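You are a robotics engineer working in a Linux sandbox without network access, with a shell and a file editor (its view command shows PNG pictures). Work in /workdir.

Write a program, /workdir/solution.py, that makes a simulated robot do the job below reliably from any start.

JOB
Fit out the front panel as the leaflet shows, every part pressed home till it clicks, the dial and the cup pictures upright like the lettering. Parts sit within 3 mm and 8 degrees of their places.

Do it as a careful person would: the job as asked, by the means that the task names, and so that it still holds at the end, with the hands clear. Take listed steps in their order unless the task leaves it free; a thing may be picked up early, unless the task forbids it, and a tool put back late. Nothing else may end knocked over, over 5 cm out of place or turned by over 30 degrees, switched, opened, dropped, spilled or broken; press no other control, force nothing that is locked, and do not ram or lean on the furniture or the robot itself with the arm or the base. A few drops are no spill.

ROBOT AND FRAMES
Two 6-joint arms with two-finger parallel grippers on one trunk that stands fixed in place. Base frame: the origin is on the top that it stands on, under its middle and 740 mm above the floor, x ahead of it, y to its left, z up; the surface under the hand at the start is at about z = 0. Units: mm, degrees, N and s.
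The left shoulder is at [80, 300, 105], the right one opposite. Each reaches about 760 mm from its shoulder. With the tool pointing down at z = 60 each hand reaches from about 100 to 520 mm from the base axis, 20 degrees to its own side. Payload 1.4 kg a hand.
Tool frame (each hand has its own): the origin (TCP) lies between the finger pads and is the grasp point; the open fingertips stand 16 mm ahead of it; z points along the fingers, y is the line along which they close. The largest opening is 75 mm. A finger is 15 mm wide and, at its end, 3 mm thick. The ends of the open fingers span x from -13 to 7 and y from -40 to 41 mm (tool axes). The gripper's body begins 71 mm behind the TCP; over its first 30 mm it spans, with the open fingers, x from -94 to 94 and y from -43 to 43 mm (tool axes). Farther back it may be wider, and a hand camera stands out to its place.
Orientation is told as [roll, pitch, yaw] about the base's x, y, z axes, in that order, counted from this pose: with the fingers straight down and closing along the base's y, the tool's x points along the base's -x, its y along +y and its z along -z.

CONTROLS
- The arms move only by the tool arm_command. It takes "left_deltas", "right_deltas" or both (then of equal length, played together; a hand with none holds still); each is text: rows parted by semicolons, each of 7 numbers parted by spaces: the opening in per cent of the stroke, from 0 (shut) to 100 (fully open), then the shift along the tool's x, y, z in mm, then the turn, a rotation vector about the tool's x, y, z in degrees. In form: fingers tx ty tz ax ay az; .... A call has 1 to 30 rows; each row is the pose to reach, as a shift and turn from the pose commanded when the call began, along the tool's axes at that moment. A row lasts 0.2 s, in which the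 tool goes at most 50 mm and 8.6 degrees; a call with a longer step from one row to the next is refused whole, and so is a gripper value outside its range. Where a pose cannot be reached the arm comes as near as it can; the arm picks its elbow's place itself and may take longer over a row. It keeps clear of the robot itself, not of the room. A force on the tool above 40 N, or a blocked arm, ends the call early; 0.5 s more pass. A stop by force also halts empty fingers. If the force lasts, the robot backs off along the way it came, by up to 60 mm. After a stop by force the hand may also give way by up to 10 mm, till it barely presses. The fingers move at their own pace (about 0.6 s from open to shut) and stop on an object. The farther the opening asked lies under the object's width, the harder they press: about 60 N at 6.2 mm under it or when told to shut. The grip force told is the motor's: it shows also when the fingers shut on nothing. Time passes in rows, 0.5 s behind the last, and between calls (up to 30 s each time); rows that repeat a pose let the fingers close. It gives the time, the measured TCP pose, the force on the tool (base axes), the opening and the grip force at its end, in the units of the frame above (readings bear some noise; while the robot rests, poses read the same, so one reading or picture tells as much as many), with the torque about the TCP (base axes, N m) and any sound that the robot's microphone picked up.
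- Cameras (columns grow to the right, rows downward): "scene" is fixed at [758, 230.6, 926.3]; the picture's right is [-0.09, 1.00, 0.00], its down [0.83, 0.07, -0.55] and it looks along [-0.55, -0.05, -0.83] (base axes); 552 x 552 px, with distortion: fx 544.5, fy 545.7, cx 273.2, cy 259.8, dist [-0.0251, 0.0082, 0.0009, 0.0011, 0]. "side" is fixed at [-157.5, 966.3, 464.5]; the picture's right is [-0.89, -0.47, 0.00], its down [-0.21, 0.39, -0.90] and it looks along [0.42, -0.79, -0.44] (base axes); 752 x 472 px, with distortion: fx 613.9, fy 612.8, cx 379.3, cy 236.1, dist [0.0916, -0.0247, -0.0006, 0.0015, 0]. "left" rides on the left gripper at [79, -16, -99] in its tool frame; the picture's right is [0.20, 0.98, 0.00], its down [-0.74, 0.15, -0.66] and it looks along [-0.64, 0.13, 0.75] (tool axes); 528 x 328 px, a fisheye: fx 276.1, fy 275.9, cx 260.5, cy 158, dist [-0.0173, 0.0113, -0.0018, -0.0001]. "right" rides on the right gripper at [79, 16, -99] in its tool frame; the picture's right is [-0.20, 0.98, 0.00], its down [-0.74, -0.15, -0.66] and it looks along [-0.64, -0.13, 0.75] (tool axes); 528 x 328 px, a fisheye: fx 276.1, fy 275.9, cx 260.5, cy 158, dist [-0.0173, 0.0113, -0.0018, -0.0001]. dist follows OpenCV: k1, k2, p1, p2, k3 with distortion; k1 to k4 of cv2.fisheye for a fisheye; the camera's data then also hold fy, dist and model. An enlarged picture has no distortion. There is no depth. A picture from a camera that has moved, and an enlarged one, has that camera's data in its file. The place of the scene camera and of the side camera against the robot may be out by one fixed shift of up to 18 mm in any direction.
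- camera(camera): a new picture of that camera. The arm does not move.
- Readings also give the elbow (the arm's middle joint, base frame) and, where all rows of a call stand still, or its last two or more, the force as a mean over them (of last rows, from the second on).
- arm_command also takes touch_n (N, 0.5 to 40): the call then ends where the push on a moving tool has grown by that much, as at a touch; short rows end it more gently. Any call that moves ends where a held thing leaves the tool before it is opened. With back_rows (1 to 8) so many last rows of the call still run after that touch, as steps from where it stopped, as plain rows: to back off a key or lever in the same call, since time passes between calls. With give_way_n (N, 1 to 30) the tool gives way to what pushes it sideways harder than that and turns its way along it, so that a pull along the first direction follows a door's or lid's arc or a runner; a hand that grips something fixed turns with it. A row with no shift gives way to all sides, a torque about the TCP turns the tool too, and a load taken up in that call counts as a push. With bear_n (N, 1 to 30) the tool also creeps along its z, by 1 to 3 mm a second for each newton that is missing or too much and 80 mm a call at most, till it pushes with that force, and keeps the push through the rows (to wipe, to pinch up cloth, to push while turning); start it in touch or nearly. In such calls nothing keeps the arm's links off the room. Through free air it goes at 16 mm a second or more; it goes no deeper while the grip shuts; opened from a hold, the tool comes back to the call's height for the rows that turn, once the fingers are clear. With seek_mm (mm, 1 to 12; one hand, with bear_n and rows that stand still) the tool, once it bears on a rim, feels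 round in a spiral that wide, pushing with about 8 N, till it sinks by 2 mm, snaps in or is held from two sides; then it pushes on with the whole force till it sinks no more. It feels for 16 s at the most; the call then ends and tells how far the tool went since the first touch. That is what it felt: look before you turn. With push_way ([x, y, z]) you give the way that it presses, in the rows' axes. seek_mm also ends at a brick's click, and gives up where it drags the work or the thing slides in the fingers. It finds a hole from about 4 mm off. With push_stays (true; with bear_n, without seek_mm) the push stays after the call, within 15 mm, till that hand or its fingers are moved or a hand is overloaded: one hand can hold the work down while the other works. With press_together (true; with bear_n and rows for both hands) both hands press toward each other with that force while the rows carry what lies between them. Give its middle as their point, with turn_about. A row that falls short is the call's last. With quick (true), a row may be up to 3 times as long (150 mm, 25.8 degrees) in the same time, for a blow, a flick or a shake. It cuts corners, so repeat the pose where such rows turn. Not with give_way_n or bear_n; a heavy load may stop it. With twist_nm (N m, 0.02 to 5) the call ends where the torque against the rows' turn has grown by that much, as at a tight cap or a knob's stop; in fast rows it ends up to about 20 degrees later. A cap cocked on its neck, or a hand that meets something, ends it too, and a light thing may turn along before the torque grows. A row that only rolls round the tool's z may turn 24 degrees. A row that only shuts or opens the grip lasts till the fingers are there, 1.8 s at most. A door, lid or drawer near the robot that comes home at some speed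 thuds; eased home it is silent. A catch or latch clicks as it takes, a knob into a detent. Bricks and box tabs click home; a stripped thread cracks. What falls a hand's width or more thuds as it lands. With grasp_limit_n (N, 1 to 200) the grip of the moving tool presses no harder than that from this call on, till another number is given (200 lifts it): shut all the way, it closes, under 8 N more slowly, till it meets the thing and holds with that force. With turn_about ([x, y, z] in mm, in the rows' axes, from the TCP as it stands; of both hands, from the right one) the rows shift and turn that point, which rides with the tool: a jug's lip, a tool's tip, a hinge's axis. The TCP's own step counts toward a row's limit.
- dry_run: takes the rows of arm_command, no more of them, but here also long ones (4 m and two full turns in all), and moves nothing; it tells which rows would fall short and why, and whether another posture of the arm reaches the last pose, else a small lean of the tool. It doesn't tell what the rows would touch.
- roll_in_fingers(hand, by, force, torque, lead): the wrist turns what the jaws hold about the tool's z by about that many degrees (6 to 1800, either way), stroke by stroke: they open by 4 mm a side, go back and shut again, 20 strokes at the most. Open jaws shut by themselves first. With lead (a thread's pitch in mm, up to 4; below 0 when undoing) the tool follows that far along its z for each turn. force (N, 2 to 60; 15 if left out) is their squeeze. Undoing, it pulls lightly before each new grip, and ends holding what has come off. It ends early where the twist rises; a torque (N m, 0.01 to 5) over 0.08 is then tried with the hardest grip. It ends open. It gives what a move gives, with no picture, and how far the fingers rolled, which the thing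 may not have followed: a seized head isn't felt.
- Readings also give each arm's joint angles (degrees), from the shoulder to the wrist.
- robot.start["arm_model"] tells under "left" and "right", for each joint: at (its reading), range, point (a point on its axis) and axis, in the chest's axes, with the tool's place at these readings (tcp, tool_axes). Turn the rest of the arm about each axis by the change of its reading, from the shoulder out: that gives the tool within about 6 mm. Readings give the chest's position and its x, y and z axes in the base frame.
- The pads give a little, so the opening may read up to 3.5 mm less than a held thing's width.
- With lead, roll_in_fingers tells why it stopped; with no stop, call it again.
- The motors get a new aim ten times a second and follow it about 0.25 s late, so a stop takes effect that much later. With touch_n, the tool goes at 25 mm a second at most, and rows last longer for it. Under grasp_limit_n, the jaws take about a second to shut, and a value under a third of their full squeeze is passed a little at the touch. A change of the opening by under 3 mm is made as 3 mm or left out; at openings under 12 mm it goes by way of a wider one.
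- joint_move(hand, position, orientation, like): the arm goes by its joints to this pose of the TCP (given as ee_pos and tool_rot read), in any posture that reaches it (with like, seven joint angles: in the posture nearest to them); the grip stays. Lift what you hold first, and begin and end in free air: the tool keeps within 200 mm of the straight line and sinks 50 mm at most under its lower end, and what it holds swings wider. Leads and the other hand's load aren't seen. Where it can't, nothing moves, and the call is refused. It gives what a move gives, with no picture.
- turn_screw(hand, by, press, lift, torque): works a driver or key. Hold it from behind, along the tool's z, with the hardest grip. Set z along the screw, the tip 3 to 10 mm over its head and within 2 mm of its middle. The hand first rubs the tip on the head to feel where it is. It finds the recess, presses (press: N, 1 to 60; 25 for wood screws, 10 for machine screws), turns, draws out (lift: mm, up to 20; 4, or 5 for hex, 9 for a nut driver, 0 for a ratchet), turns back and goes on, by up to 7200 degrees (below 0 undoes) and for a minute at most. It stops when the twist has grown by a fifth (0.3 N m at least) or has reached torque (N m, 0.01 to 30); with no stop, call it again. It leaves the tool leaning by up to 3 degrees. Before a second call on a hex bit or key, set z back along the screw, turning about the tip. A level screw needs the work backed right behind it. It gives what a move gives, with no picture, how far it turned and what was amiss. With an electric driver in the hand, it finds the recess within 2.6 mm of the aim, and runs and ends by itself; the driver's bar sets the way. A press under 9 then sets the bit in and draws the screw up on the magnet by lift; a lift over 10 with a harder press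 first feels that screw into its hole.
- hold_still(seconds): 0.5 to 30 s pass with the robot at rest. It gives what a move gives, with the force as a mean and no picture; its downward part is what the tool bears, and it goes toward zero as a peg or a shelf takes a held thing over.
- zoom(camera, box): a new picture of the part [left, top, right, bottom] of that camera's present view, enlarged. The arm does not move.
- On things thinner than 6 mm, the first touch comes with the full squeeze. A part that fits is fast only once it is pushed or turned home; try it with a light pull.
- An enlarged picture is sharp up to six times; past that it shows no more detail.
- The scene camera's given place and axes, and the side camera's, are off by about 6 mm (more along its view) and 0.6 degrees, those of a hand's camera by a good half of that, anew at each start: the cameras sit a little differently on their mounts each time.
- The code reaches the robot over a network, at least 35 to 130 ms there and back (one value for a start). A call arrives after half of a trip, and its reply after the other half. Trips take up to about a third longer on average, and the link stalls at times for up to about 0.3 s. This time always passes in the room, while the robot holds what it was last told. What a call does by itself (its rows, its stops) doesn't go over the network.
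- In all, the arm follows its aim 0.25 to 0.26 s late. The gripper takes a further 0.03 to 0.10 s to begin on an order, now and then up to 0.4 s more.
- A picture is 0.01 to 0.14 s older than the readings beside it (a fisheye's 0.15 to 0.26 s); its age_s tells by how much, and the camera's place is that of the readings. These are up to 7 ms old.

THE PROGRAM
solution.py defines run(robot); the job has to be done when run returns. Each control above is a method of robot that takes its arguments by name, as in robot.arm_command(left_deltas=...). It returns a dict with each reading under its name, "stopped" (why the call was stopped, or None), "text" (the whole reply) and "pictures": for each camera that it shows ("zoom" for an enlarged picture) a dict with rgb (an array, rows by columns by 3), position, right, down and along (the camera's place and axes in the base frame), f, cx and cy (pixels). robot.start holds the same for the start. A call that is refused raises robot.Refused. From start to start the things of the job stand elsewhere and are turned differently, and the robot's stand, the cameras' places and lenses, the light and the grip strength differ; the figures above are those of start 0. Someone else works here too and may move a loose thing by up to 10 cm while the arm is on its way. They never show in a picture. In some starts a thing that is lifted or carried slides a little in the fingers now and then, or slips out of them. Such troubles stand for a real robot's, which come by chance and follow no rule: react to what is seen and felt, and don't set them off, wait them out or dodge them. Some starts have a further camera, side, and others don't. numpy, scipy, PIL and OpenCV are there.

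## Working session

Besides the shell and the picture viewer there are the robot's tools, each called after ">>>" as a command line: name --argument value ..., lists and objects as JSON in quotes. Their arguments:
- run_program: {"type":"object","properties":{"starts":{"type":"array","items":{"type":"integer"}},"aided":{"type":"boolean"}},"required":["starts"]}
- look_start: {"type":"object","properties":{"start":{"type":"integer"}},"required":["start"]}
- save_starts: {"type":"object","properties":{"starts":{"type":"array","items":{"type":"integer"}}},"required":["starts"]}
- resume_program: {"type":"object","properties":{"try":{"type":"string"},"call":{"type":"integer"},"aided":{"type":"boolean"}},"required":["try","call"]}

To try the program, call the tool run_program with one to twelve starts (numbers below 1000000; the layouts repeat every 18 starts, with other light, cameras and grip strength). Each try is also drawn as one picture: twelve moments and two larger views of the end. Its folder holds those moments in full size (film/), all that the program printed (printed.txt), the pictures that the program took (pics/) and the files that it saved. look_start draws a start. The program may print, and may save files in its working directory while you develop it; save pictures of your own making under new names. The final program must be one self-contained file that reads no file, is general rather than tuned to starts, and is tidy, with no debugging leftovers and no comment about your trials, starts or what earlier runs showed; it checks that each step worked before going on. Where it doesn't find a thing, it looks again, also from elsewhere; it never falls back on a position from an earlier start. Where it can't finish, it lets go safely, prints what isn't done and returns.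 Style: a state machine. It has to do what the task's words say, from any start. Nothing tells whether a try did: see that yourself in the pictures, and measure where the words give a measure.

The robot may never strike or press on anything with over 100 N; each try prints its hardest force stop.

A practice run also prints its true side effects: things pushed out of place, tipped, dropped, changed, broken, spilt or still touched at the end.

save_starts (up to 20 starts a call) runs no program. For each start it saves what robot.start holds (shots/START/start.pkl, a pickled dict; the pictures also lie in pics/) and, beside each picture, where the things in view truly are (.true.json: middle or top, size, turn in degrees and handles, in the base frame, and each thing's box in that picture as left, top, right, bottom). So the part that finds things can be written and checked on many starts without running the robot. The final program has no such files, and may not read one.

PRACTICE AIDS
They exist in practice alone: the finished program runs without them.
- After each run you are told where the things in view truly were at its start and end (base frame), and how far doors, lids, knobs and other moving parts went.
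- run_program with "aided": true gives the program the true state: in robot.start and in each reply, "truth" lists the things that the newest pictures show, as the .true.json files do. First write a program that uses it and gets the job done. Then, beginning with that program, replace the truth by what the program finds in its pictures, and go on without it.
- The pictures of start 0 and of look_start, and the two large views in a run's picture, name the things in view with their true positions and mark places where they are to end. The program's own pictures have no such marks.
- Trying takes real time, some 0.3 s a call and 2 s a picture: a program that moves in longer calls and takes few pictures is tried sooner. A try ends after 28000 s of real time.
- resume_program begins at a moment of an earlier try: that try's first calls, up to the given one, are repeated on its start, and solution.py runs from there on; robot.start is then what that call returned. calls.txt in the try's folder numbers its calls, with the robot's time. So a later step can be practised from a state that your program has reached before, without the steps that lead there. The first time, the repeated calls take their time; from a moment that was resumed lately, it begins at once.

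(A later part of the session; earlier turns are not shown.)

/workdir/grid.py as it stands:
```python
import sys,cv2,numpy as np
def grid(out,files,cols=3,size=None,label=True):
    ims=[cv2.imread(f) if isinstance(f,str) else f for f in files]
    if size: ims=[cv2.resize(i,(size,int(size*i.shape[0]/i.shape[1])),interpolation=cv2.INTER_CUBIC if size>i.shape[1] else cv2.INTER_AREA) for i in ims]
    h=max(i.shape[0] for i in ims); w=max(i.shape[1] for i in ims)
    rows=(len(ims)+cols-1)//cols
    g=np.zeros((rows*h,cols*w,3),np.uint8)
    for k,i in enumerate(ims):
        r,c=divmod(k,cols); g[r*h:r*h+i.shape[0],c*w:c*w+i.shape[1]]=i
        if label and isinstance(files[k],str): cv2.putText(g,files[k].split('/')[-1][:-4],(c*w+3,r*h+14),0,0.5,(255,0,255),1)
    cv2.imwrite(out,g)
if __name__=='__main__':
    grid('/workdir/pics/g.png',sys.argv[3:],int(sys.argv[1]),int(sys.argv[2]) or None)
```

View /workdir/pics/g1.png

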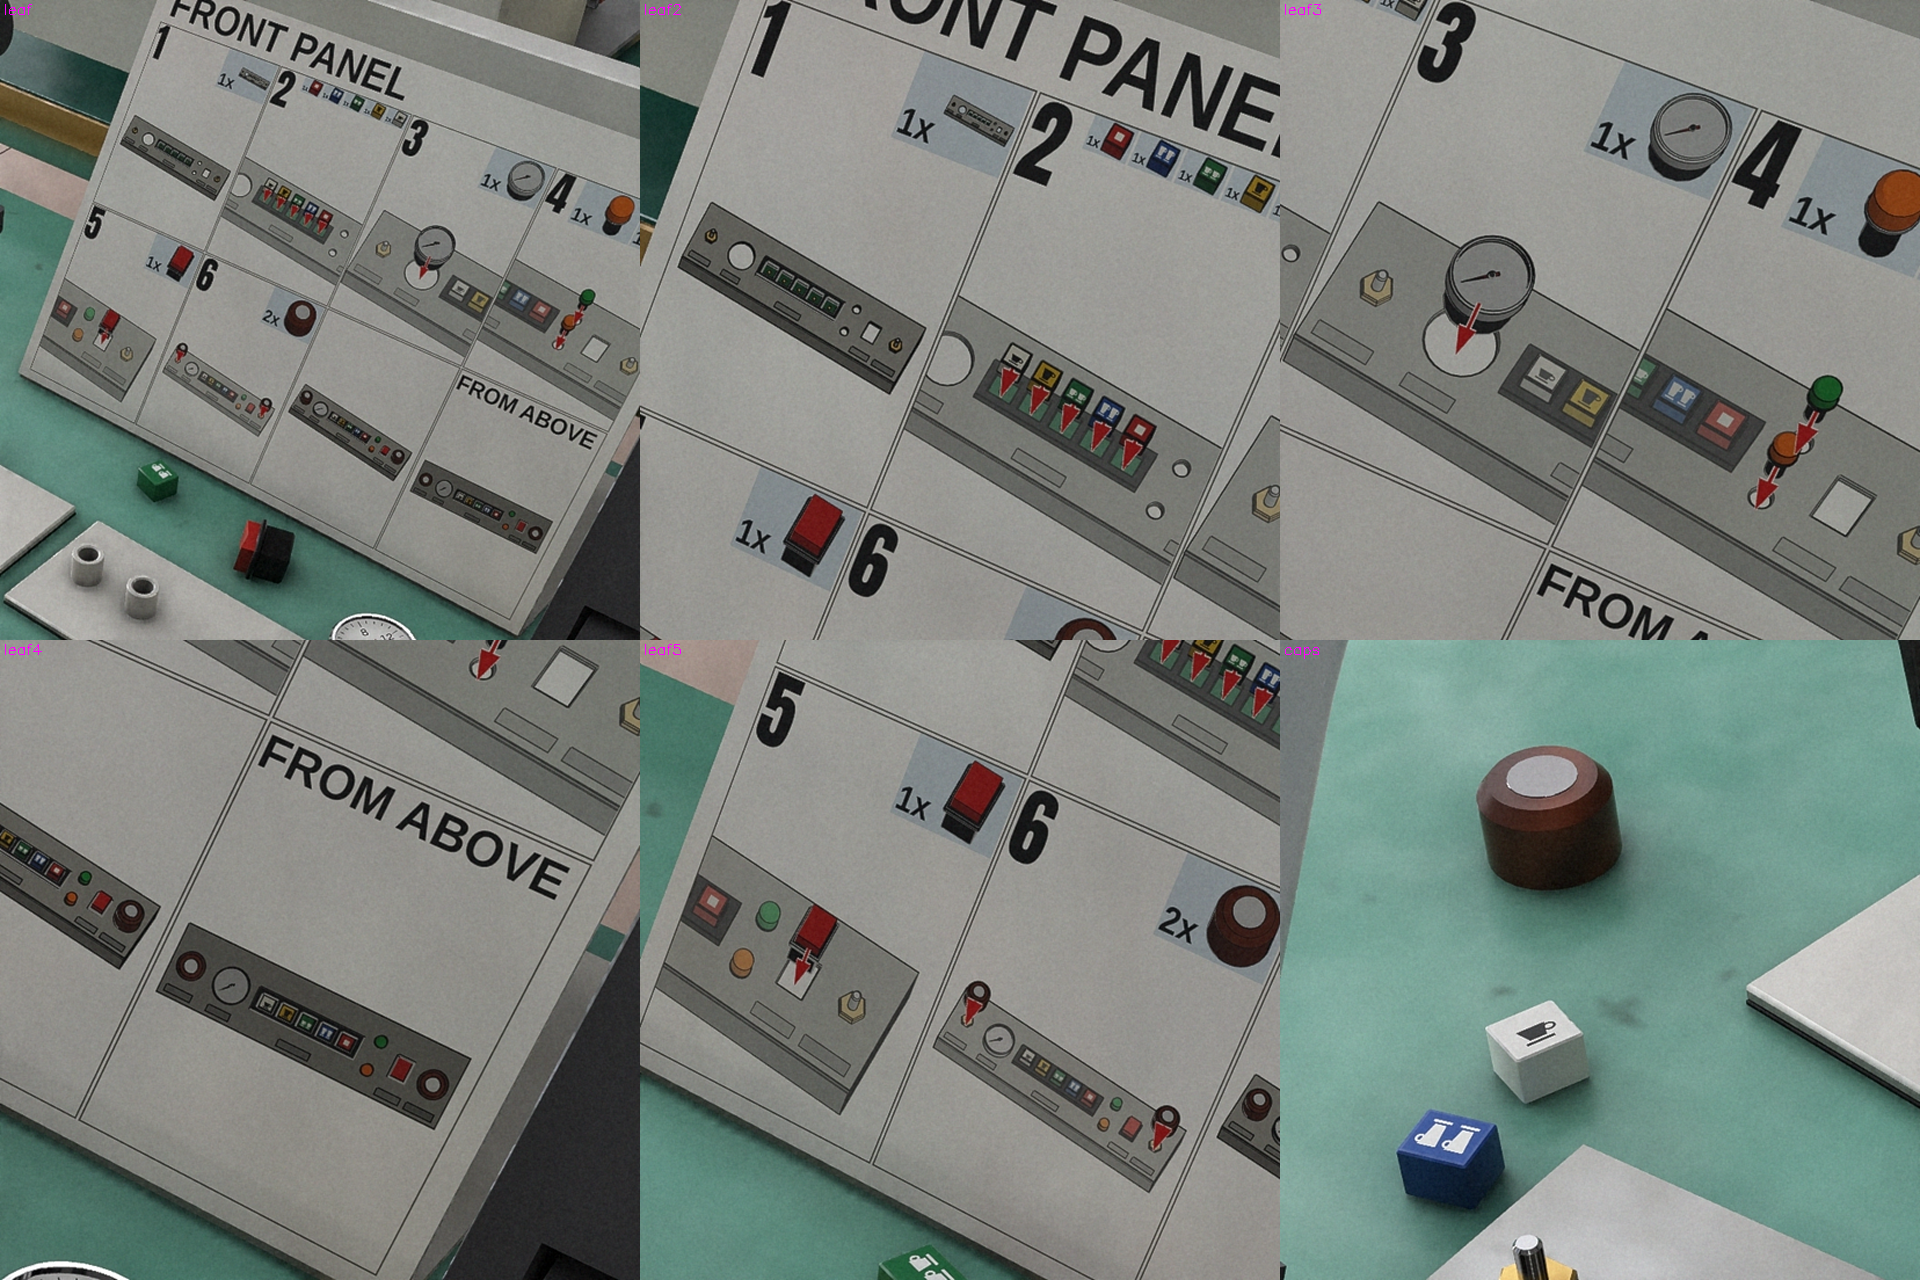

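View /workdir/pics/g.png

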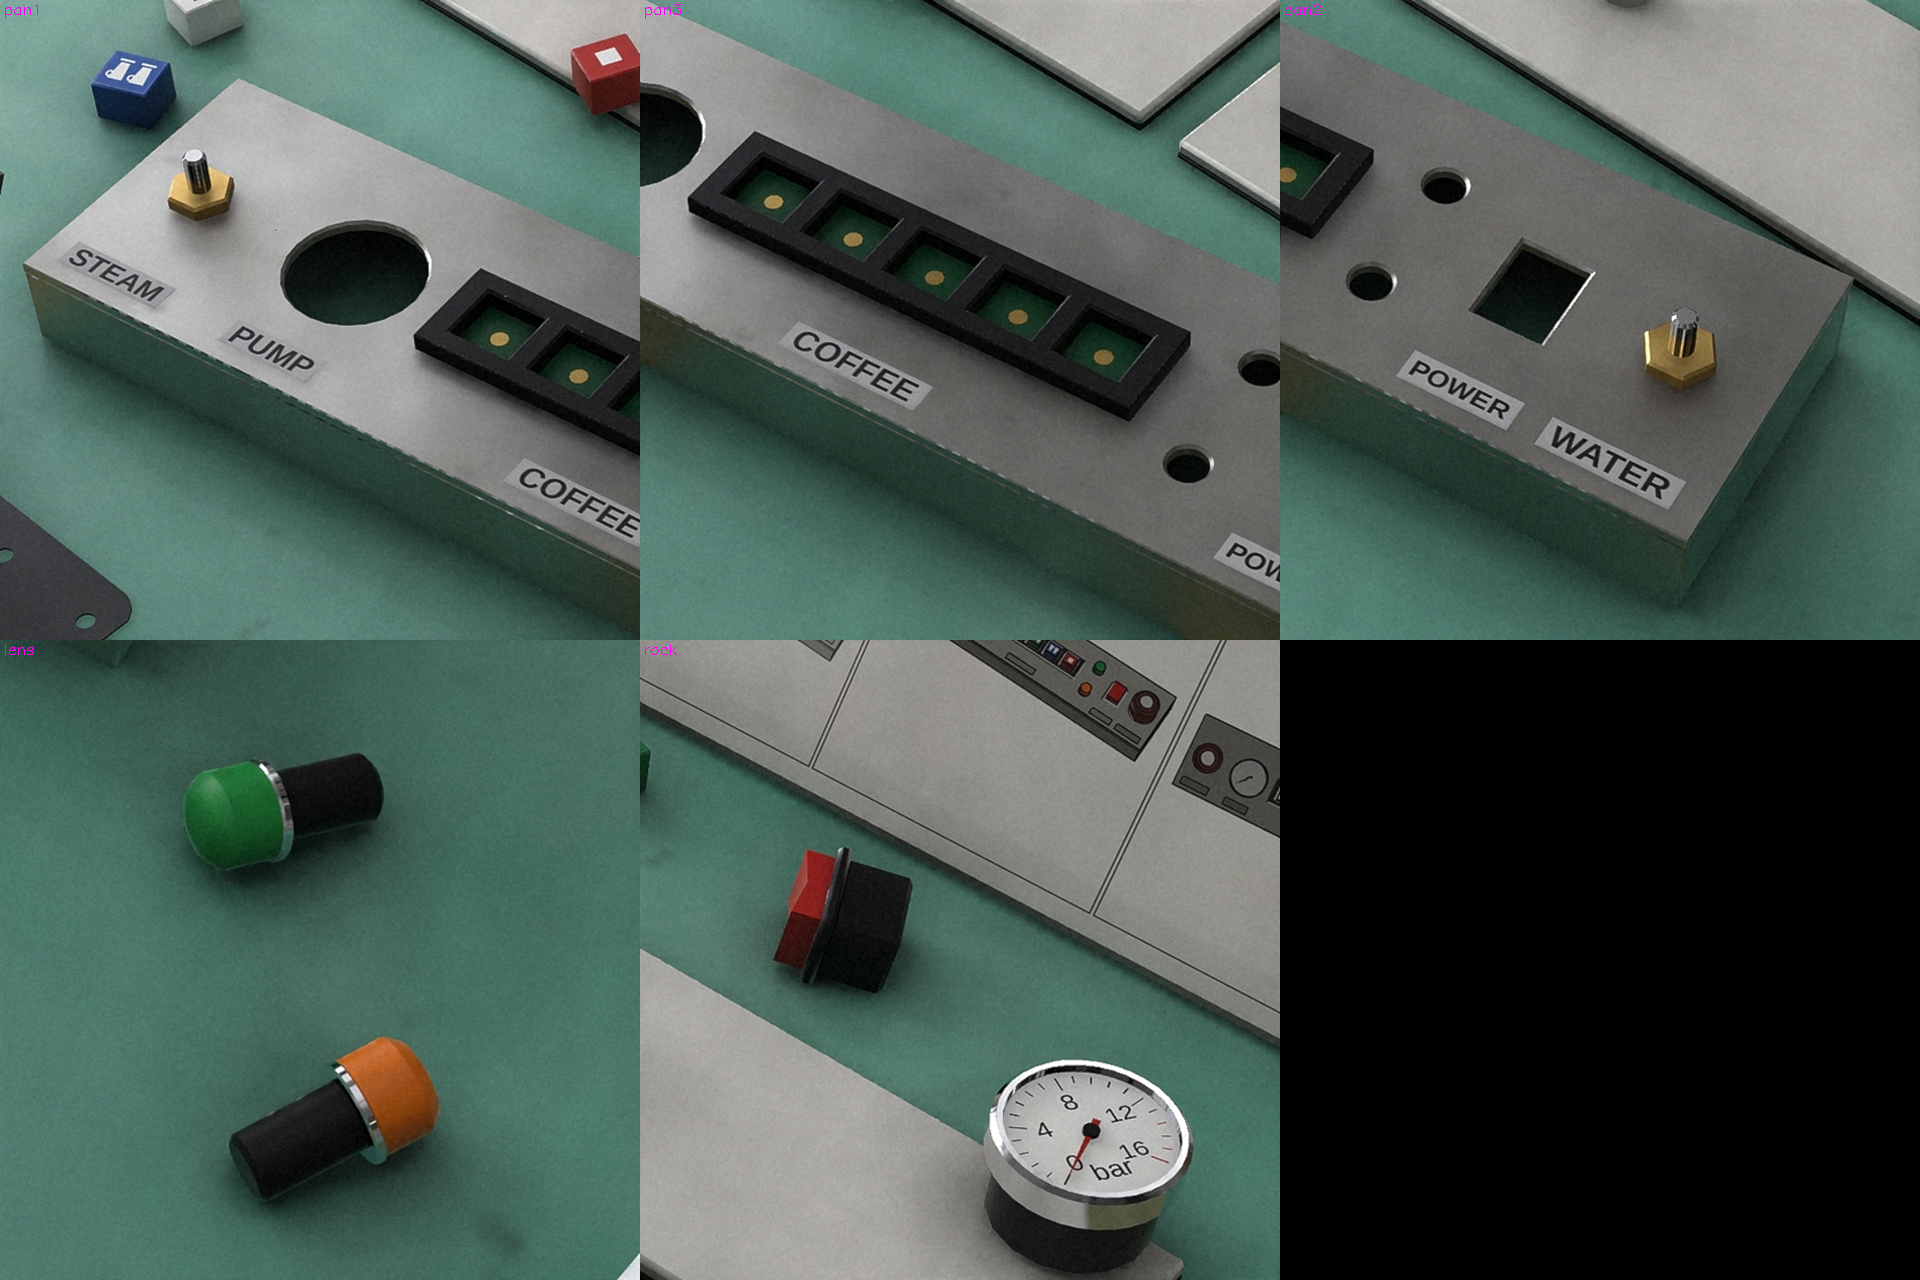

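View /workdir/runs/002_start13/film.png

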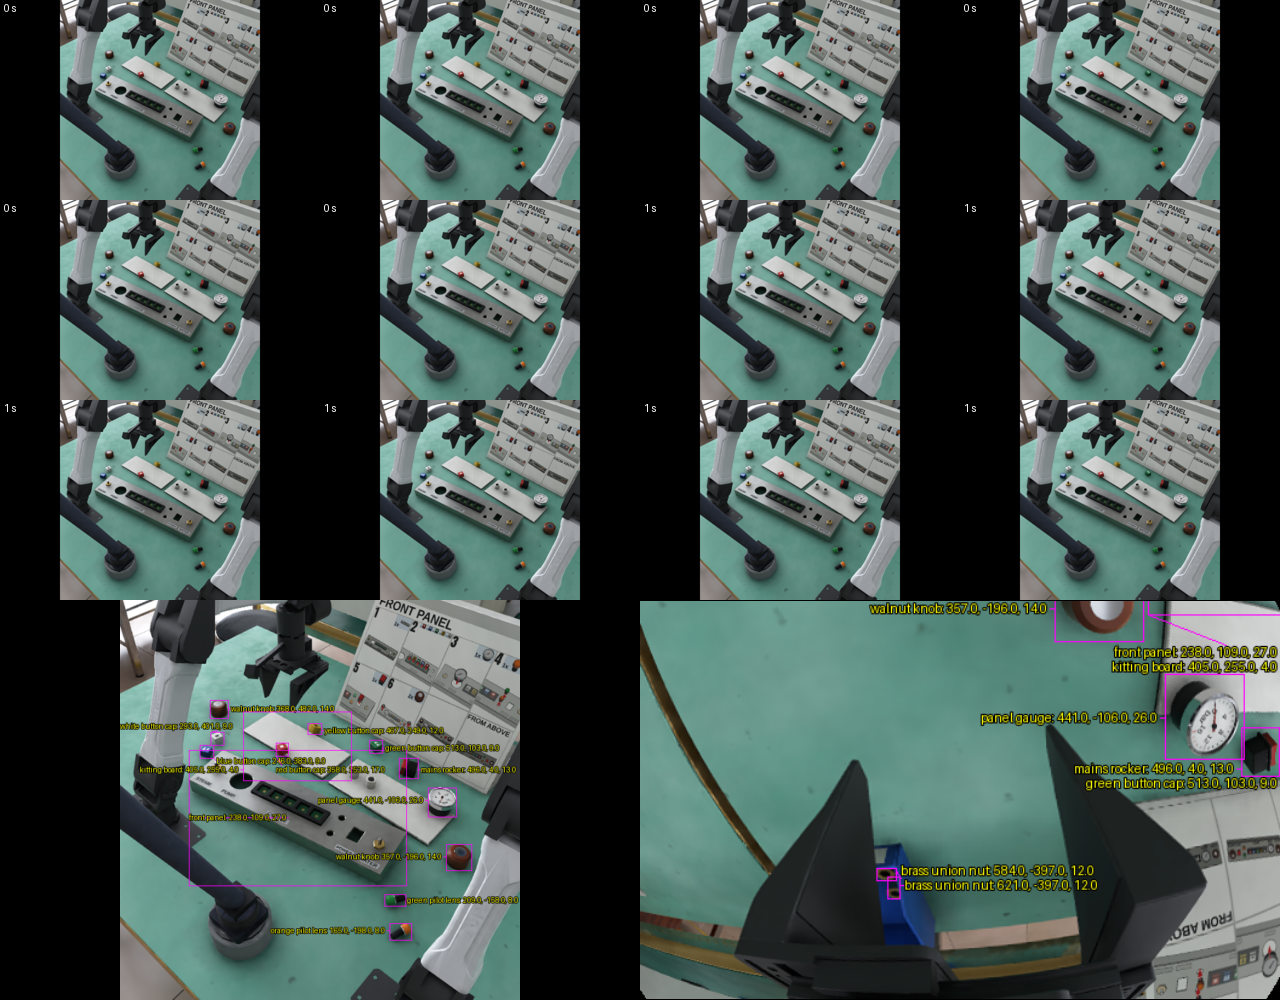

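```bash
cd /workdir; cat > solution.py <<'E'
import numpy as np, cv2, pickle, time
def run(robot):
    t0=time.time()
    def show(n,r):
        print('==',n,'wall',round(time.time()-t0,2),'pics',list(r.get('pictures',{}))); print(r['text'][:1500].split('truth')[0])
    r=robot.arm_command(left_deltas='100 20 0 0 0 0 0; 100 40 0 0 0 0 0;100 60 0 0 0 0 0'); show('move',r); print(r.keys())
    r=robot.arm_command(left_deltas='100 0 0 0 0 0 0'); show('still',r)
    r=robot.hold_still(seconds=0.5); show('hold',r)
    r=robot.camera(camera='left'); show('cam',r)
    r=robot.zoom(camera='left',box=[160,60,360,260]); show('zoom',r); print({k:(v if k!='rgb' else v.shape) for k,v in r['pictures']['zoom'].items()})
    r=robot.zoom(camera='left',box=[0,0,528,328]); show('zoom',r); print({k:(v if k!='rgb' else v.shape) for k,v in r['pictures']['zoom'].items()})
    r=robot.zoom(camera='left',box=[0,0,100,62]); show('zoom',r); print({k:(v if k!='rgb' else v.shape) for k,v in r['pictures']['zoom'].items()})
    r=robot.dry_run(left_deltas='100 -300 0 0 0 0 0'); show('dry',r); print(r.keys())
    r=robot.joint_move(hand='left',position=[300,250,130],orientation=[0,0,-60]); show('jm',r)
    r=robot.camera(camera='left'); show('cam',r)
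    r=robot.arm_command(left_deltas='0 0 0 0 0 0 0'); show('shut',r)
    r=robot.zoom(camera='left',box=[160,60,360,260]); show('zoom',r)
    import sys,os; print(sys.version, os.cpu_count())
E
```

```text
(no output)
```

>>> run_program --starts '[13]'

```text
start 13: the program ran to its end; ended at 5 s after 12 calls; force stops 0; side effects: none; picture: runs/004_start13/film.png
truly, at the start (base frame, mm): front panel middle [238.0, 109.0, 27.0], turned -81.0 degrees; white button cap middle [293.0, 401.0, 9.0], turned -13.0 degrees; yellow button cap middle [467.0, 249.0, 12.0], turned -18.0 degrees; green button cap middle [513.0, 103.0, 9.0], turned 70.0 degrees; blue button cap middle [246.0, 383.0, 9.0], turned 112.0 degrees; red button cap middle [358.0, 253.0, 17.0], turned -24.0 degrees; panel gauge middle [441.0, -106.0, 26.0], turned -33.0 degrees; green pilot lens middle [209.0, -158.0, 8.0], turned -91.0 degrees; orange pilot lens middle [165.0, -198.0, 8.0], turned -143.0 degrees; mains rocker middle [496.0, 4.0, 13.0], turned -66.0 degrees; walnut knob middle [368.0, 482.0, 14.0], turned 47.0 degrees; walnut knob middle [357.0, -196.0, 14.0], turned -156.0 degrees; kitting board middle [405.0, 255.0, 4.0], turned -90.0 degrees; brass union nut middle [584.0, -397.0, 12.0], turned -91.0 degrees; brass union nut middle [584.0, -430.0, 12.0], turned -15.0 degrees; brass union nut middle [621.0, -397.0, 12.0], turned 162.0 degrees
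truly, at the end (base frame, mm): front panel middle [238.0, 109.0, 27.0], turned -81.0 degrees; white button cap middle [293.0, 401.0, 9.0], turned -13.0 degrees; yellow button cap middle [467.0, 249.0, 12.0], turned -18.0 degrees; green button cap middle [513.0, 103.0, 9.0], turned 70.0 degrees; blue button cap middle [246.0, 383.0, 9.0], turned 112.0 degrees; red button cap middle [358.0, 253.0, 17.0], turned -24.0 degrees; panel gauge middle [441.0, -106.0, 26.0], turned -33.0 degrees; green pilot lens middle [209.0, -158.0, 8.0], turned -91.0 degrees; orange pilot lens middle [165.0, -198.0, 8.0], turned -143.0 degrees; mains rocker middle [496.0, 4.0, 13.0], turned -66.0 degrees; walnut knob middle [368.0, 482.0, 14.0], turned 47.0 degrees; walnut knob middle [357.0, -196.0, 14.0], turned -156.0 degrees; kitting board middle [405.0, 255.0, 4.0], turned -90.0 degrees; brass union nut middle [584.0, -397.0, 12.0], turned -91.0 degrees; brass union nut middle [584.0, -430.0, 12.0], turned -15.0 degrees; brass union nut middle [621.0, -397.0, 12.0], turned 162.0 degrees
), 'right': array([-0.2079,  0.9781, -0.0091]), 'down': array([0.751 , 0.1655, 0.6392]), 'along': array([ 0.6267,  0.1261, -0.769 ]), 'f': 123.1, 'cx': 263.8, 'cy': 263.8, 'age_s': 0.203, 'rgb': (528, 528, 3)}
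== zoom wall 4.26 pics ['zoom']
1.85 times; it has an f, cx and cy of its own
{'position': array([262. , 275.6, 216.7]), 'right': array([-0.2079,  0.9781, -0.0091]), 'down': array([0.751 , 0.1655, 0.6392]), 'along': array([ 0.6267,  0.1261, -0.769 ]), 'f': 509.5, 'cx': 882.4, 'cy': 637.8, 'age_s': 0.187, 'rgb': (528, 528, 3)}
== dry wall 4.36 pics []
left hand would fall short: row 1 (row 1: joint 4 at its end (1 is at the shoulder); short by 182.0 mm and 0.0 degrees; no clear posture reaches the last pose from here)
dict_keys(['stopped', 'text', 'left hand would fall short', 'pictures'])
== jm wall 4.9 pics []
t: 4.2
left_ee_pos: [302.5, 245.2, 130.0]
left_tool_rot: [-0.1, -1.0, -53.9]
left_contact_force: [3.4, -1.8, 2.3]
left_moment: [-0.01, -0.09, 0.0]
left_grip_width: 74.9
left_grip_force: 0.0
left_joint angles: [18.2, 1.7, 0.0, 101.5, 76.0, 89.4, -35.7]
left_elbow: [87.0, 290.7, 369.1]
right_ee_pos: [397.7, -294.3, 124.9]
right_tool_rot: [0.7, 0.6, -0.3]
right_contact_force: [0.4, -0.6, 0.1]
right_moment: [0.0, -0.06, -0.04]
right_grip_width: 74.9
right_grip_force: 0.1
right_joint angles: [0.5, 25.3, 0.0, 73.6, 81.7, 89.3, 0.8]
right_elbow: [192.9, -299.0, 344.1]
chest position: [-0.0, -0.3, 105.0]
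chest axes: [[1.0, 0.0, 0.0], [0.0, 1.0, 0.0], [0.0, 0.0, 1.0]]
== cam wall 5.64 pics ['left']
taken
== shut wall 6.21 pics []
t: 5.4
left_ee_pos: [303.6, 247.1, 128.6]
left_tool_rot: [-0.3, -0.6, -59.2]
left_contact_force: [4.0, -1.3, 2.5]
left_mean force: [3.94, -1.07, 1.65]
left_moment: [-0.04, -0.01, 0.08]
left_grip_width: 0.0
left_grip_force: 36.9
left_joint angles: [18.5, 1.7, 0.0, 102.0, 76.0, 89.4, -40.8]
left_elbow: [85.9, 291.0, 369.1]
right_ee_pos: [397.7, -294.3, 124.9]
right_tool_rot: [0.7, 0.6, -0.3]
right_contact_force: [1.0, -0.2, -0.1]
right_mean force: [-0.15, -0.11, -0.02]
right_moment: [0.04, 0.0, -0.02]
right_grip_width: 74.9
right_grip_force: 0.0
right_joint angles: [0.5, 25.3, 0.0, 73.6, 81.7, 89.3, 0.8]
right_elbow: [192.9, -299.0, 344.1]
left joints allow a turn about the tool's z of: [70.0, -170.0]
chest position: [-0.0, -0.3, 105.0]
chest axes: [[1.0, 0.0, 0.0], [0.0, 1.0, 0.0], [0.0, 0.0, 1.0]]
== zoom wall 7.05 pics ['zoom']
2.39 times; it has an f, cx and cy of its own
3.13.15 (main, Aug  5 2026, 12:25:43) [GCC 15.3.0] 2
```

```bash
cd /workdir; d=$(ls -d runs/* | tail -1); cat $d/printed.txt | grep -v "^right_\|^chest"; ls $d/pics; pip list 2>/dev/null | head -50
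```

```text
== move wall 0.71 pics []
t: 1.2
left_ee_pos: [337.9, 293.2, 117.0]
left_tool_rot: [-0.7, 1.6, 0.1]
left_contact_force: [3.5, 0.4, 2.0]
left_moment: [0.0, 0.05, -0.03]
left_grip_width: 74.9
left_grip_force: 0.1
left_joint angles: [0.8, 12.3, 0.0, 93.0, 76.2, 89.2, 0.9]
left_elbow: [135.9, 299.0, 362.9]
left joints allow a turn about the tool's z of: [120.0, -120.0]
dict_keys(['stopped', 'text', 't', 'left_ee_pos', 'left_tool_rot', 'left_contact_force', 'left_moment', 'left_grip_width', 'left_grip_force', 'left_joint angles', 'left_elbow', 'right_ee_pos', 'right_tool_rot', 'right_contact_force', 'right_moment', 'right_grip_width', 'right_grip_force', 'right_joint angles', 'right_elbow', "left joints allow a turn about the tool's z of", 'chest position', 'chest axes', 'pictures'])
== still wall 1.17 pics []
t: 1.9
left_ee_pos: [339.6, 293.2, 115.4]
left_tool_rot: [-0.7, 1.2, 0.1]
left_contact_force: [4.5, 0.0, 1.6]
left_mean force: [4.93, 0.24, 1.67]
left_moment: [-0.04, 0.04, 0.0]
left_grip_width: 74.9
left_grip_force: 0.0
left_joint angles: [0.8, 12.3, 0.0, 93.4, 75.5, 89.2, 0.9]
left_elbow: [135.9, 299.0, 362.9]
left joints allow a turn about the tool's z of: [120.0, -120.0]
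== hold wall 1.76 pics []
t: 3.0
left_ee_pos: [339.6, 293.2, 115.3]
left_tool_rot: [-0.7, 1.1, 0.1]
left_contact_force: [6.1, 0.3, 1.7]
left_mean force: [5.35, 0.4, 1.6]
left_moment: [-0.01, 0.05, 0.01]
left_grip_width: 74.9
left_grip_force: 0.0
left_joint angles: [0.8, 12.3, 0.0, 93.4, 75.5, 89.2, 0.9]
left_elbow: [135.9, 299.0, 362.9]
== cam wall 2.54 pics ['left']
taken
== zoom wall 3.15 pics ['zoom']
2.39 times; it has an f, cx and cy of its own
{'position': array([262. , 275.6, 216.7]), 'right': array([-0.2079,  0.9781, -0.0091]), 'down': array([0.751 , 0.1655, 0.6392]), 'along': array([ 0.6267,  0.1261, -0.769 ]), 'f': 659.6, 'cx': 265.2, 'cy': 258.0, 'age_s': 0.186, 'rgb': (528, 528, 3)}
== zoom wall 3.76 pics ['zoom']
0.45 times; it has an f, cx and cy of its own
{'position': array([262. , 275.6, 216.7]), 'right': array([-0.2079,  0.9781, -0.0091]), 'down': array([0.751 , 0.1655, 0.6392]), 'along': array([ 0.6267,  0.1261, -0.769 ]), 'f': 123.1, 'cx': 263.8, 'cy': 263.8, 'age_s': 0.203, 'rgb': (528, 528, 3)}
== zoom wall 4.26 pics ['zoom']
1.85 times; it has an f, cx and cy of its own
{'position': array([262. , 275.6, 216.7]), 'right': array([-0.2079,  0.9781, -0.0091]), 'down': array([0.751 , 0.1655, 0.6392]), 'along': array([ 0.6267,  0.1261, -0.769 ]), 'f': 509.5, 'cx': 882.4, 'cy': 637.8, 'age_s': 0.187, 'rgb': (528, 528, 3)}
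== dry wall 4.36 pics []
left hand would fall short: row 1 (row 1: joint 4 at its end (1 is at the shoulder); short by 182.0 mm and 0.0 degrees; no clear posture reaches the last pose from here)
dict_keys(['stopped', 'text', 'left hand would fall short', 'pictures'])
== jm wall 4.9 pics []
t: 4.2
left_ee_pos: [302.5, 245.2, 130.0]
left_tool_rot: [-0.1, -1.0, -53.9]
left_contact_force: [3.4, -1.8, 2.3]
left_moment: [-0.01, -0.09, 0.0]
left_grip_width: 74.9
left_grip_force: 0.0
left_joint angles: [18.2, 1.7, 0.0, 101.5, 76.0, 89.4, -35.7]
left_elbow: [87.0, 290.7, 369.1]
== cam wall 5.64 pics ['left']
taken
== shut wall 6.21 pics []
t: 5.4
left_ee_pos: [303.6, 247.1, 128.6]
left_tool_rot: [-0.3, -0.6, -59.2]
left_contact_force: [4.0, -1.3, 2.5]
left_mean force: [3.94, -1.07, 1.65]
left_moment: [-0.04, -0.01, 0.08]
left_grip_width: 0.0
left_grip_force: 36.9
left_joint angles: [18.5, 1.7, 0.0, 102.0, 76.0, 89.4, -40.8]
left_elbow: [85.9, 291.0, 369.1]
left joints allow a turn about the tool's z of: [70.0, -170.0]
== zoom wall 7.05 pics ['zoom']
2.39 times; it has an f, cx and cy of its own
3.13.15 (main, Aug  5 2026, 12:25:43) [GCC 15.3.0] 2
000_left.json
000_left.png
000_right.json
000_right.png
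000_scene.json
000_scene.png
000_side.json
000_side.png
004_left.json
004_left.png
005_zoom.json
005_zoom.png
006_zoom.json
006_zoom.png
007_zoom.json
007_zoom.png
010_left.json
010_left.png
013_zoom.json
013_zoom.png
```

```bash
cd /workdir/runs/004_start13/pics; python3 /workdir/grid.py 3 0 004_left.png 010_left.png 007_zoom.png 005_zoom.png 006_zoom.png 013_zoom.png; which gcc cc g++ clang; python3 -c "import numba" ; python3 -c "import torch"; python3 -c "import matplotlib"; python3 -c "import sklearn"
```

```text
which: no gcc in (/usr/local/sbin:/usr/local/bin:/usr/sbin:/usr/bin:/sbin:/bin)
which: no cc in (/usr/local/sbin:/usr/local/bin:/usr/sbin:/usr/bin:/sbin:/bin)
which: no g++ in (/usr/local/sbin:/usr/local/bin:/usr/sbin:/usr/bin:/sbin:/bin)
which: no clang in (/usr/local/sbin:/usr/local/bin:/usr/sbin:/usr/bin:/sbin:/bin)
Traceback (most recent call last):
  File "<string>", line 1, in <module>
    import numba
ModuleNotFoundError: No module named 'numba'
Traceback (most recent call last):
  File "<string>", line 1, in <module>
    import torch
ModuleNotFoundError: No module named 'torch'
Traceback (most recent call last):
  File "<string>", line 1, in <module>
    import matplotlib
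ModuleNotFoundError: No module named 'matplotlib'
Traceback (most recent call last):
  File "<string>", line 1, in <module>
    import sklearn
ModuleNotFoundError: No module named 'sklearn'
```

View /workdir/pics/g.png

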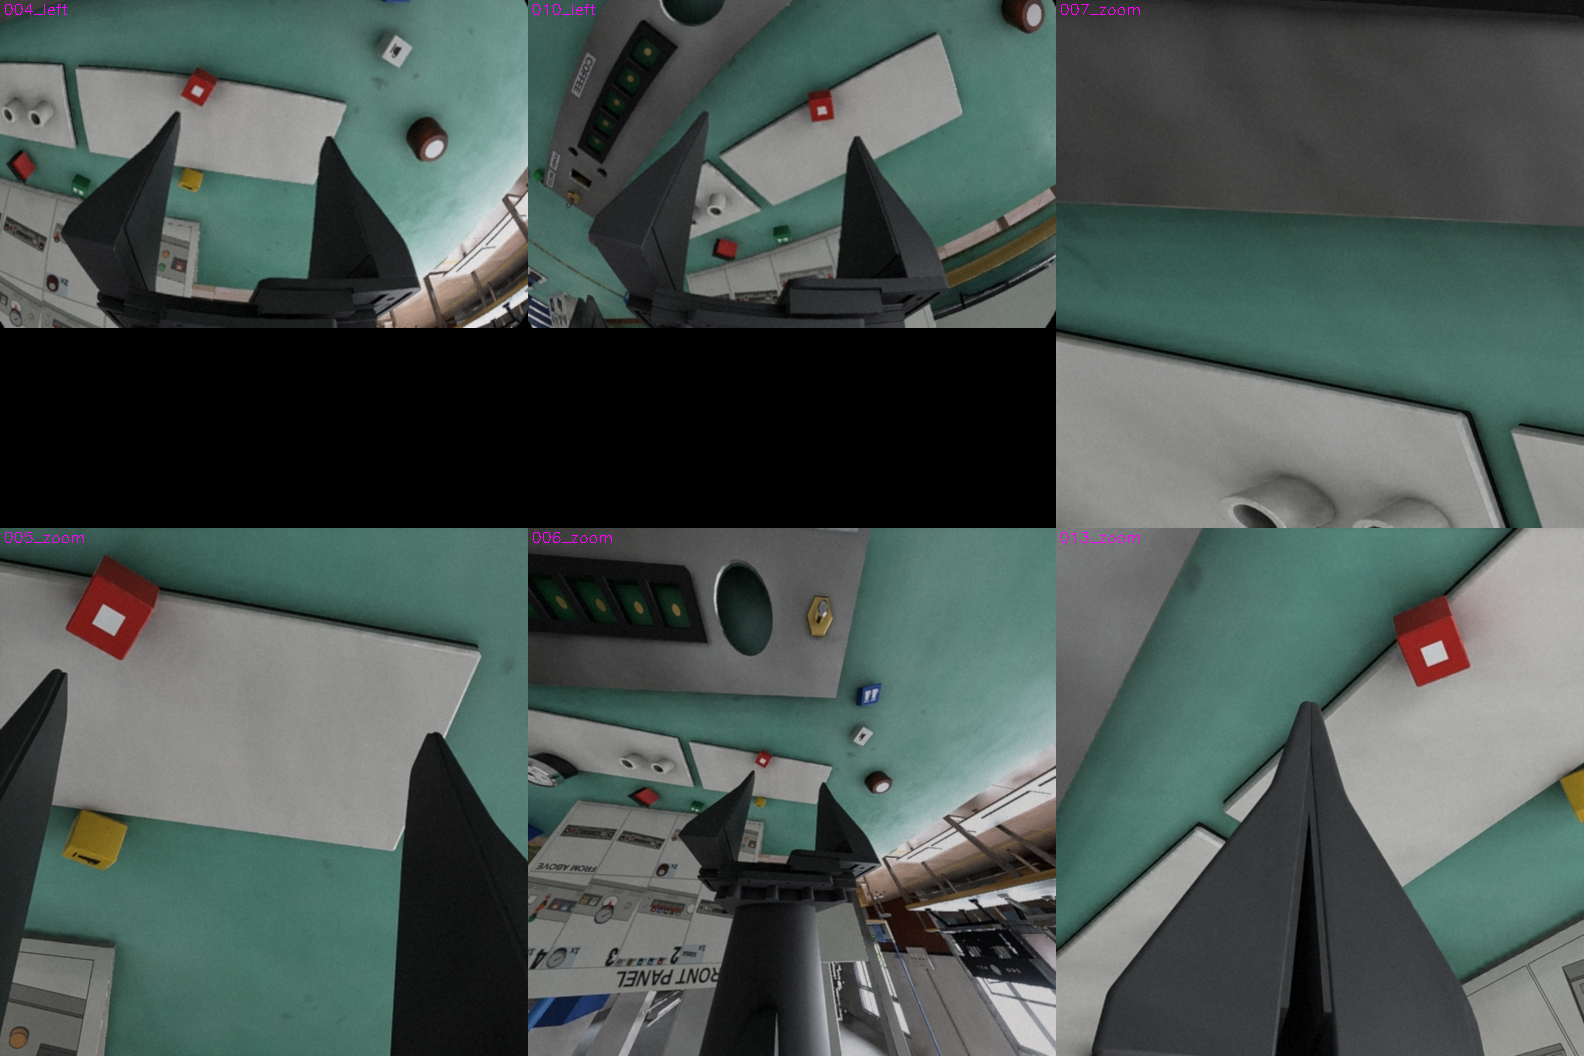

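```bash
mkdir -p /workdir/src /workdir/dev; cd /workdir; mv grid.py dev/
python3 -c "
import pickle,numpy as np
for i in range(18):
    d=pickle.load(open(f'shots/{i}/start.pkl','rb'))
    m=d['arm_model']; p=d['pictures']
    print(i,d['chest position'],d['chest axes'][0],m['left']['point'][0],m['right']['point'][0],d['right_tool_rot'],[ (c,round(p[c]['f']),p[c]['cx'],p[c]['cy'],p[c]['rgb'].shape[:2]) for c in ('left','scene')])
    if i in(0,1,2,7):
      for h in ('left','right'):
        R=np.array(m[h]['tool_axes']); c=p[h]; print('   ',h,(R@(c['position']-np.array(d[h+'_ee_pos']))).round(1),(R@c['along']).round(3),(R@c['right']).round(3),c['dist'])
"

```

```text
0 [0.1, 0.0, 105.0] [1.0, 0.0, 0.0] [60.0, 300.0, -40.9] [60.0, -300.0, -40.9] [0.7, 0.7, -0.3] [('left', 276, 260.5, 158.0, (328, 528)), ('scene', 544, 273.2, 259.8, (552, 552))]
    left [ 80.5 -17.8 -99.9] [-0.642  0.133  0.755] [ 0.203  0.979 -0.   ] [-0.0173  0.0113 -0.0018 -0.0001]
    right [ 79.3  16.3 -99.7] [-0.642 -0.133  0.755] [-0.202  0.979  0.   ] [-0.0173  0.0113 -0.0018 -0.0001]
1 [0.1, 0.1, 105.1] [1.0, 0.0, 0.0] [60.0, 300.0, -40.9] [60.0, -300.0, -40.9] [0.6, 0.8, -0.3] [('left', 276, 260.5, 158.0, (328, 528)), ('scene', 754, 273.2, 259.8, (552, 552))]
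    left [ 77.7 -18.4 -99.5] [-0.643  0.134  0.754] [ 0.203  0.979 -0.   ] [-0.0173  0.0113 -0.0018 -0.0001]
    right [  78.7   16.2 -100.2] [-0.643 -0.133  0.754] [-0.203  0.979 -0.   ] [-0.0173  0.0113 -0.0018 -0.0001]
2 [0.2, 0.1, 105.1] [1.0, 0.0, 0.0] [60.0, 300.0, -40.9] [60.0, -300.0, -40.9] [0.7, 0.4, -0.2] [('left', 276, 260.5, 158.0, (328, 528)), ('scene', 754, 273.2, 259.8, (552, 552))]
    left [  80.1  -14.4 -100. ] [-0.643  0.133  0.754] [ 0.203  0.979 -0.   ] [-0.0173  0.0113 -0.0018 -0.0001]
    right [ 79.3  16.3 -99.9] [-0.643 -0.133  0.754] [-0.203  0.979 -0.   ] [-0.0173  0.0113 -0.0018 -0.0001]
3 [-0.1, -0.1, 105.2] [1.0, 0.0, 0.0] [60.0, 300.0, -40.9] [60.0, -300.0, -40.9] [0.8, 0.5, 0.5] [('left', 276, 260.5, 158.0, (328, 528)), ('scene', 533, 273.2, 259.8, (552, 552))]
4 [-0.2, -0.2, 105.3] [1.0, 0.0, 0.0] [60.0, 300.0, -40.9] [60.0, -300.0, -40.9] [0.7, 0.9, -0.3] [('left', 276, 260.5, 158.0, (328, 528)), ('scene', 748, 273.2, 259.8, (552, 552))]
5 [0.1, -0.1, 104.9] [1.0, 0.0, 0.0] [60.0, 300.0, -40.9] [60.0, -300.0, -40.9] [0.7, 0.5, -0.2] [('left', 276, 260.5, 158.0, (328, 528)), ('scene', 559, 273.2, 259.8, (552, 552))]
6 [0.1, 0.0, 105.0] [1.0, 0.0, 0.0] [60.0, 300.0, -40.9] [60.0, -300.0, -40.9] [0.7, 0.6, -0.4] [('left', 276, 260.5, 158.0, (328, 528)), ('scene', 754, 273.2, 259.8, (552, 552))]
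7 [0.1, -0.1, 105.0] [1.0, 0.0, 0.0] [60.0, 300.0, -40.9] [60.0, -300.0, -40.9] [0.5, 0.3, -0.2] [('left', 276, 260.5, 158.0, (328, 528)), ('scene', 589, 273.2, 259.8, (552, 552))]
    left [ 79.  -18.5 -99.6] [-0.643  0.133  0.754] [0.203 0.979 0.   ] [-0.0173  0.0113 -0.0018 -0.0001]
    right [ 79.2  16.5 -99.7] [-0.643 -0.133  0.754] [-0.203  0.979  0.   ] [-0.0173  0.0113 -0.0018 -0.0001]
8 [0.1, 0.0, 105.1] [1.0, 0.0, 0.0] [60.0, 300.0, -40.9] [60.0, -300.0, -40.9] [0.7, 0.5, -0.3] [('left', 276, 260.5, 158.0, (328, 528)), ('scene', 754, 273.2, 259.8, (552, 552))]
9 [0.0, -0.1, 105.1] [1.0, 0.0, 0.0] [60.0, 300.0, -40.9] [60.0, -300.0, -40.9] [0.7, 0.8, -0.2] [('left', 276, 260.5, 158.0, (328, 528)), ('scene', 754, 273.2, 259.8, (552, 552))]
10 [-0.2, -0.2, 105.1] [1.0, 0.0, 0.0] [60.0, 300.0, -40.9] [60.0, -300.0, -40.9] [0.7, 0.6, -0.3] [('left', 276, 260.5, 158.0, (328, 528)), ('scene', 754, 273.2, 259.8, (552, 552))]
11 [0.1, 0.1, 105.0] [1.0, 0.0, 0.0] [60.0, 300.0, -40.9] [60.0, -300.0, -40.9] [0.7, 0.4, -0.2] [('left', 276, 260.5, 158.0, (328, 528)), ('scene', 754, 273.2, 259.8, (552, 552))]
12 [0.1, 0.1, 104.9] [1.0, 0.0, 0.0] [60.0, 300.0, -40.9] [60.0, -300.0, -40.9] [0.6, 0.6, -0.3] [('left', 276, 260.5, 158.0, (328, 528)), ('scene', 754, 273.2, 259.8, (552, 552))]
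13 [-0.0, -0.3, 105.0] [1.0, 0.0, 0.0] [60.0, 300.0, -40.9] [60.0, -300.0, -40.9] [0.6, 0.7, -0.3] [('left', 276, 260.5, 158.0, (328, 528)), ('scene', 659, 273.2, 259.8, (552, 552))]
14 [-0.2, 0.1, 104.9] [1.0, 0.0, 0.0] [60.0, 300.0, -40.9] [60.0, -300.0, -40.9] [0.6, 0.4, -0.2] [('left', 276, 260.5, 158.0, (328, 528)), ('scene', 754, 273.2, 259.8, (552, 552))]
15 [-0.1, -0.2, 105.0] [1.0, 0.0, 0.0] [60.0, 300.0, -40.9] [60.0, -300.0, -40.9] [0.5, 0.5, -0.2] [('left', 276, 260.5, 158.0, (328, 528)), ('scene', 520, 273.2, 259.8, (552, 552))]
16 [0.0, -0.1, 104.9] [1.0, 0.0, 0.0] [60.0, 300.0, -40.9] [60.0, -300.0, -40.9] [0.6, 0.5, -0.3] [('left', 276, 260.5, 158.0, (328, 528)), ('scene', 754, 273.2, 259.8, (552, 552))]
17 [-0.1, -0.2, 105.0] [1.0, 0.0, 0.0] [60.0, 300.0, -40.9] [60.0, -300.0, -40.9] [0.6, 1.0, -0.2] [('left', 276, 260.5, 158.0, (328, 528)), ('scene', 545, 273.2, 259.8, (552, 552))]
```

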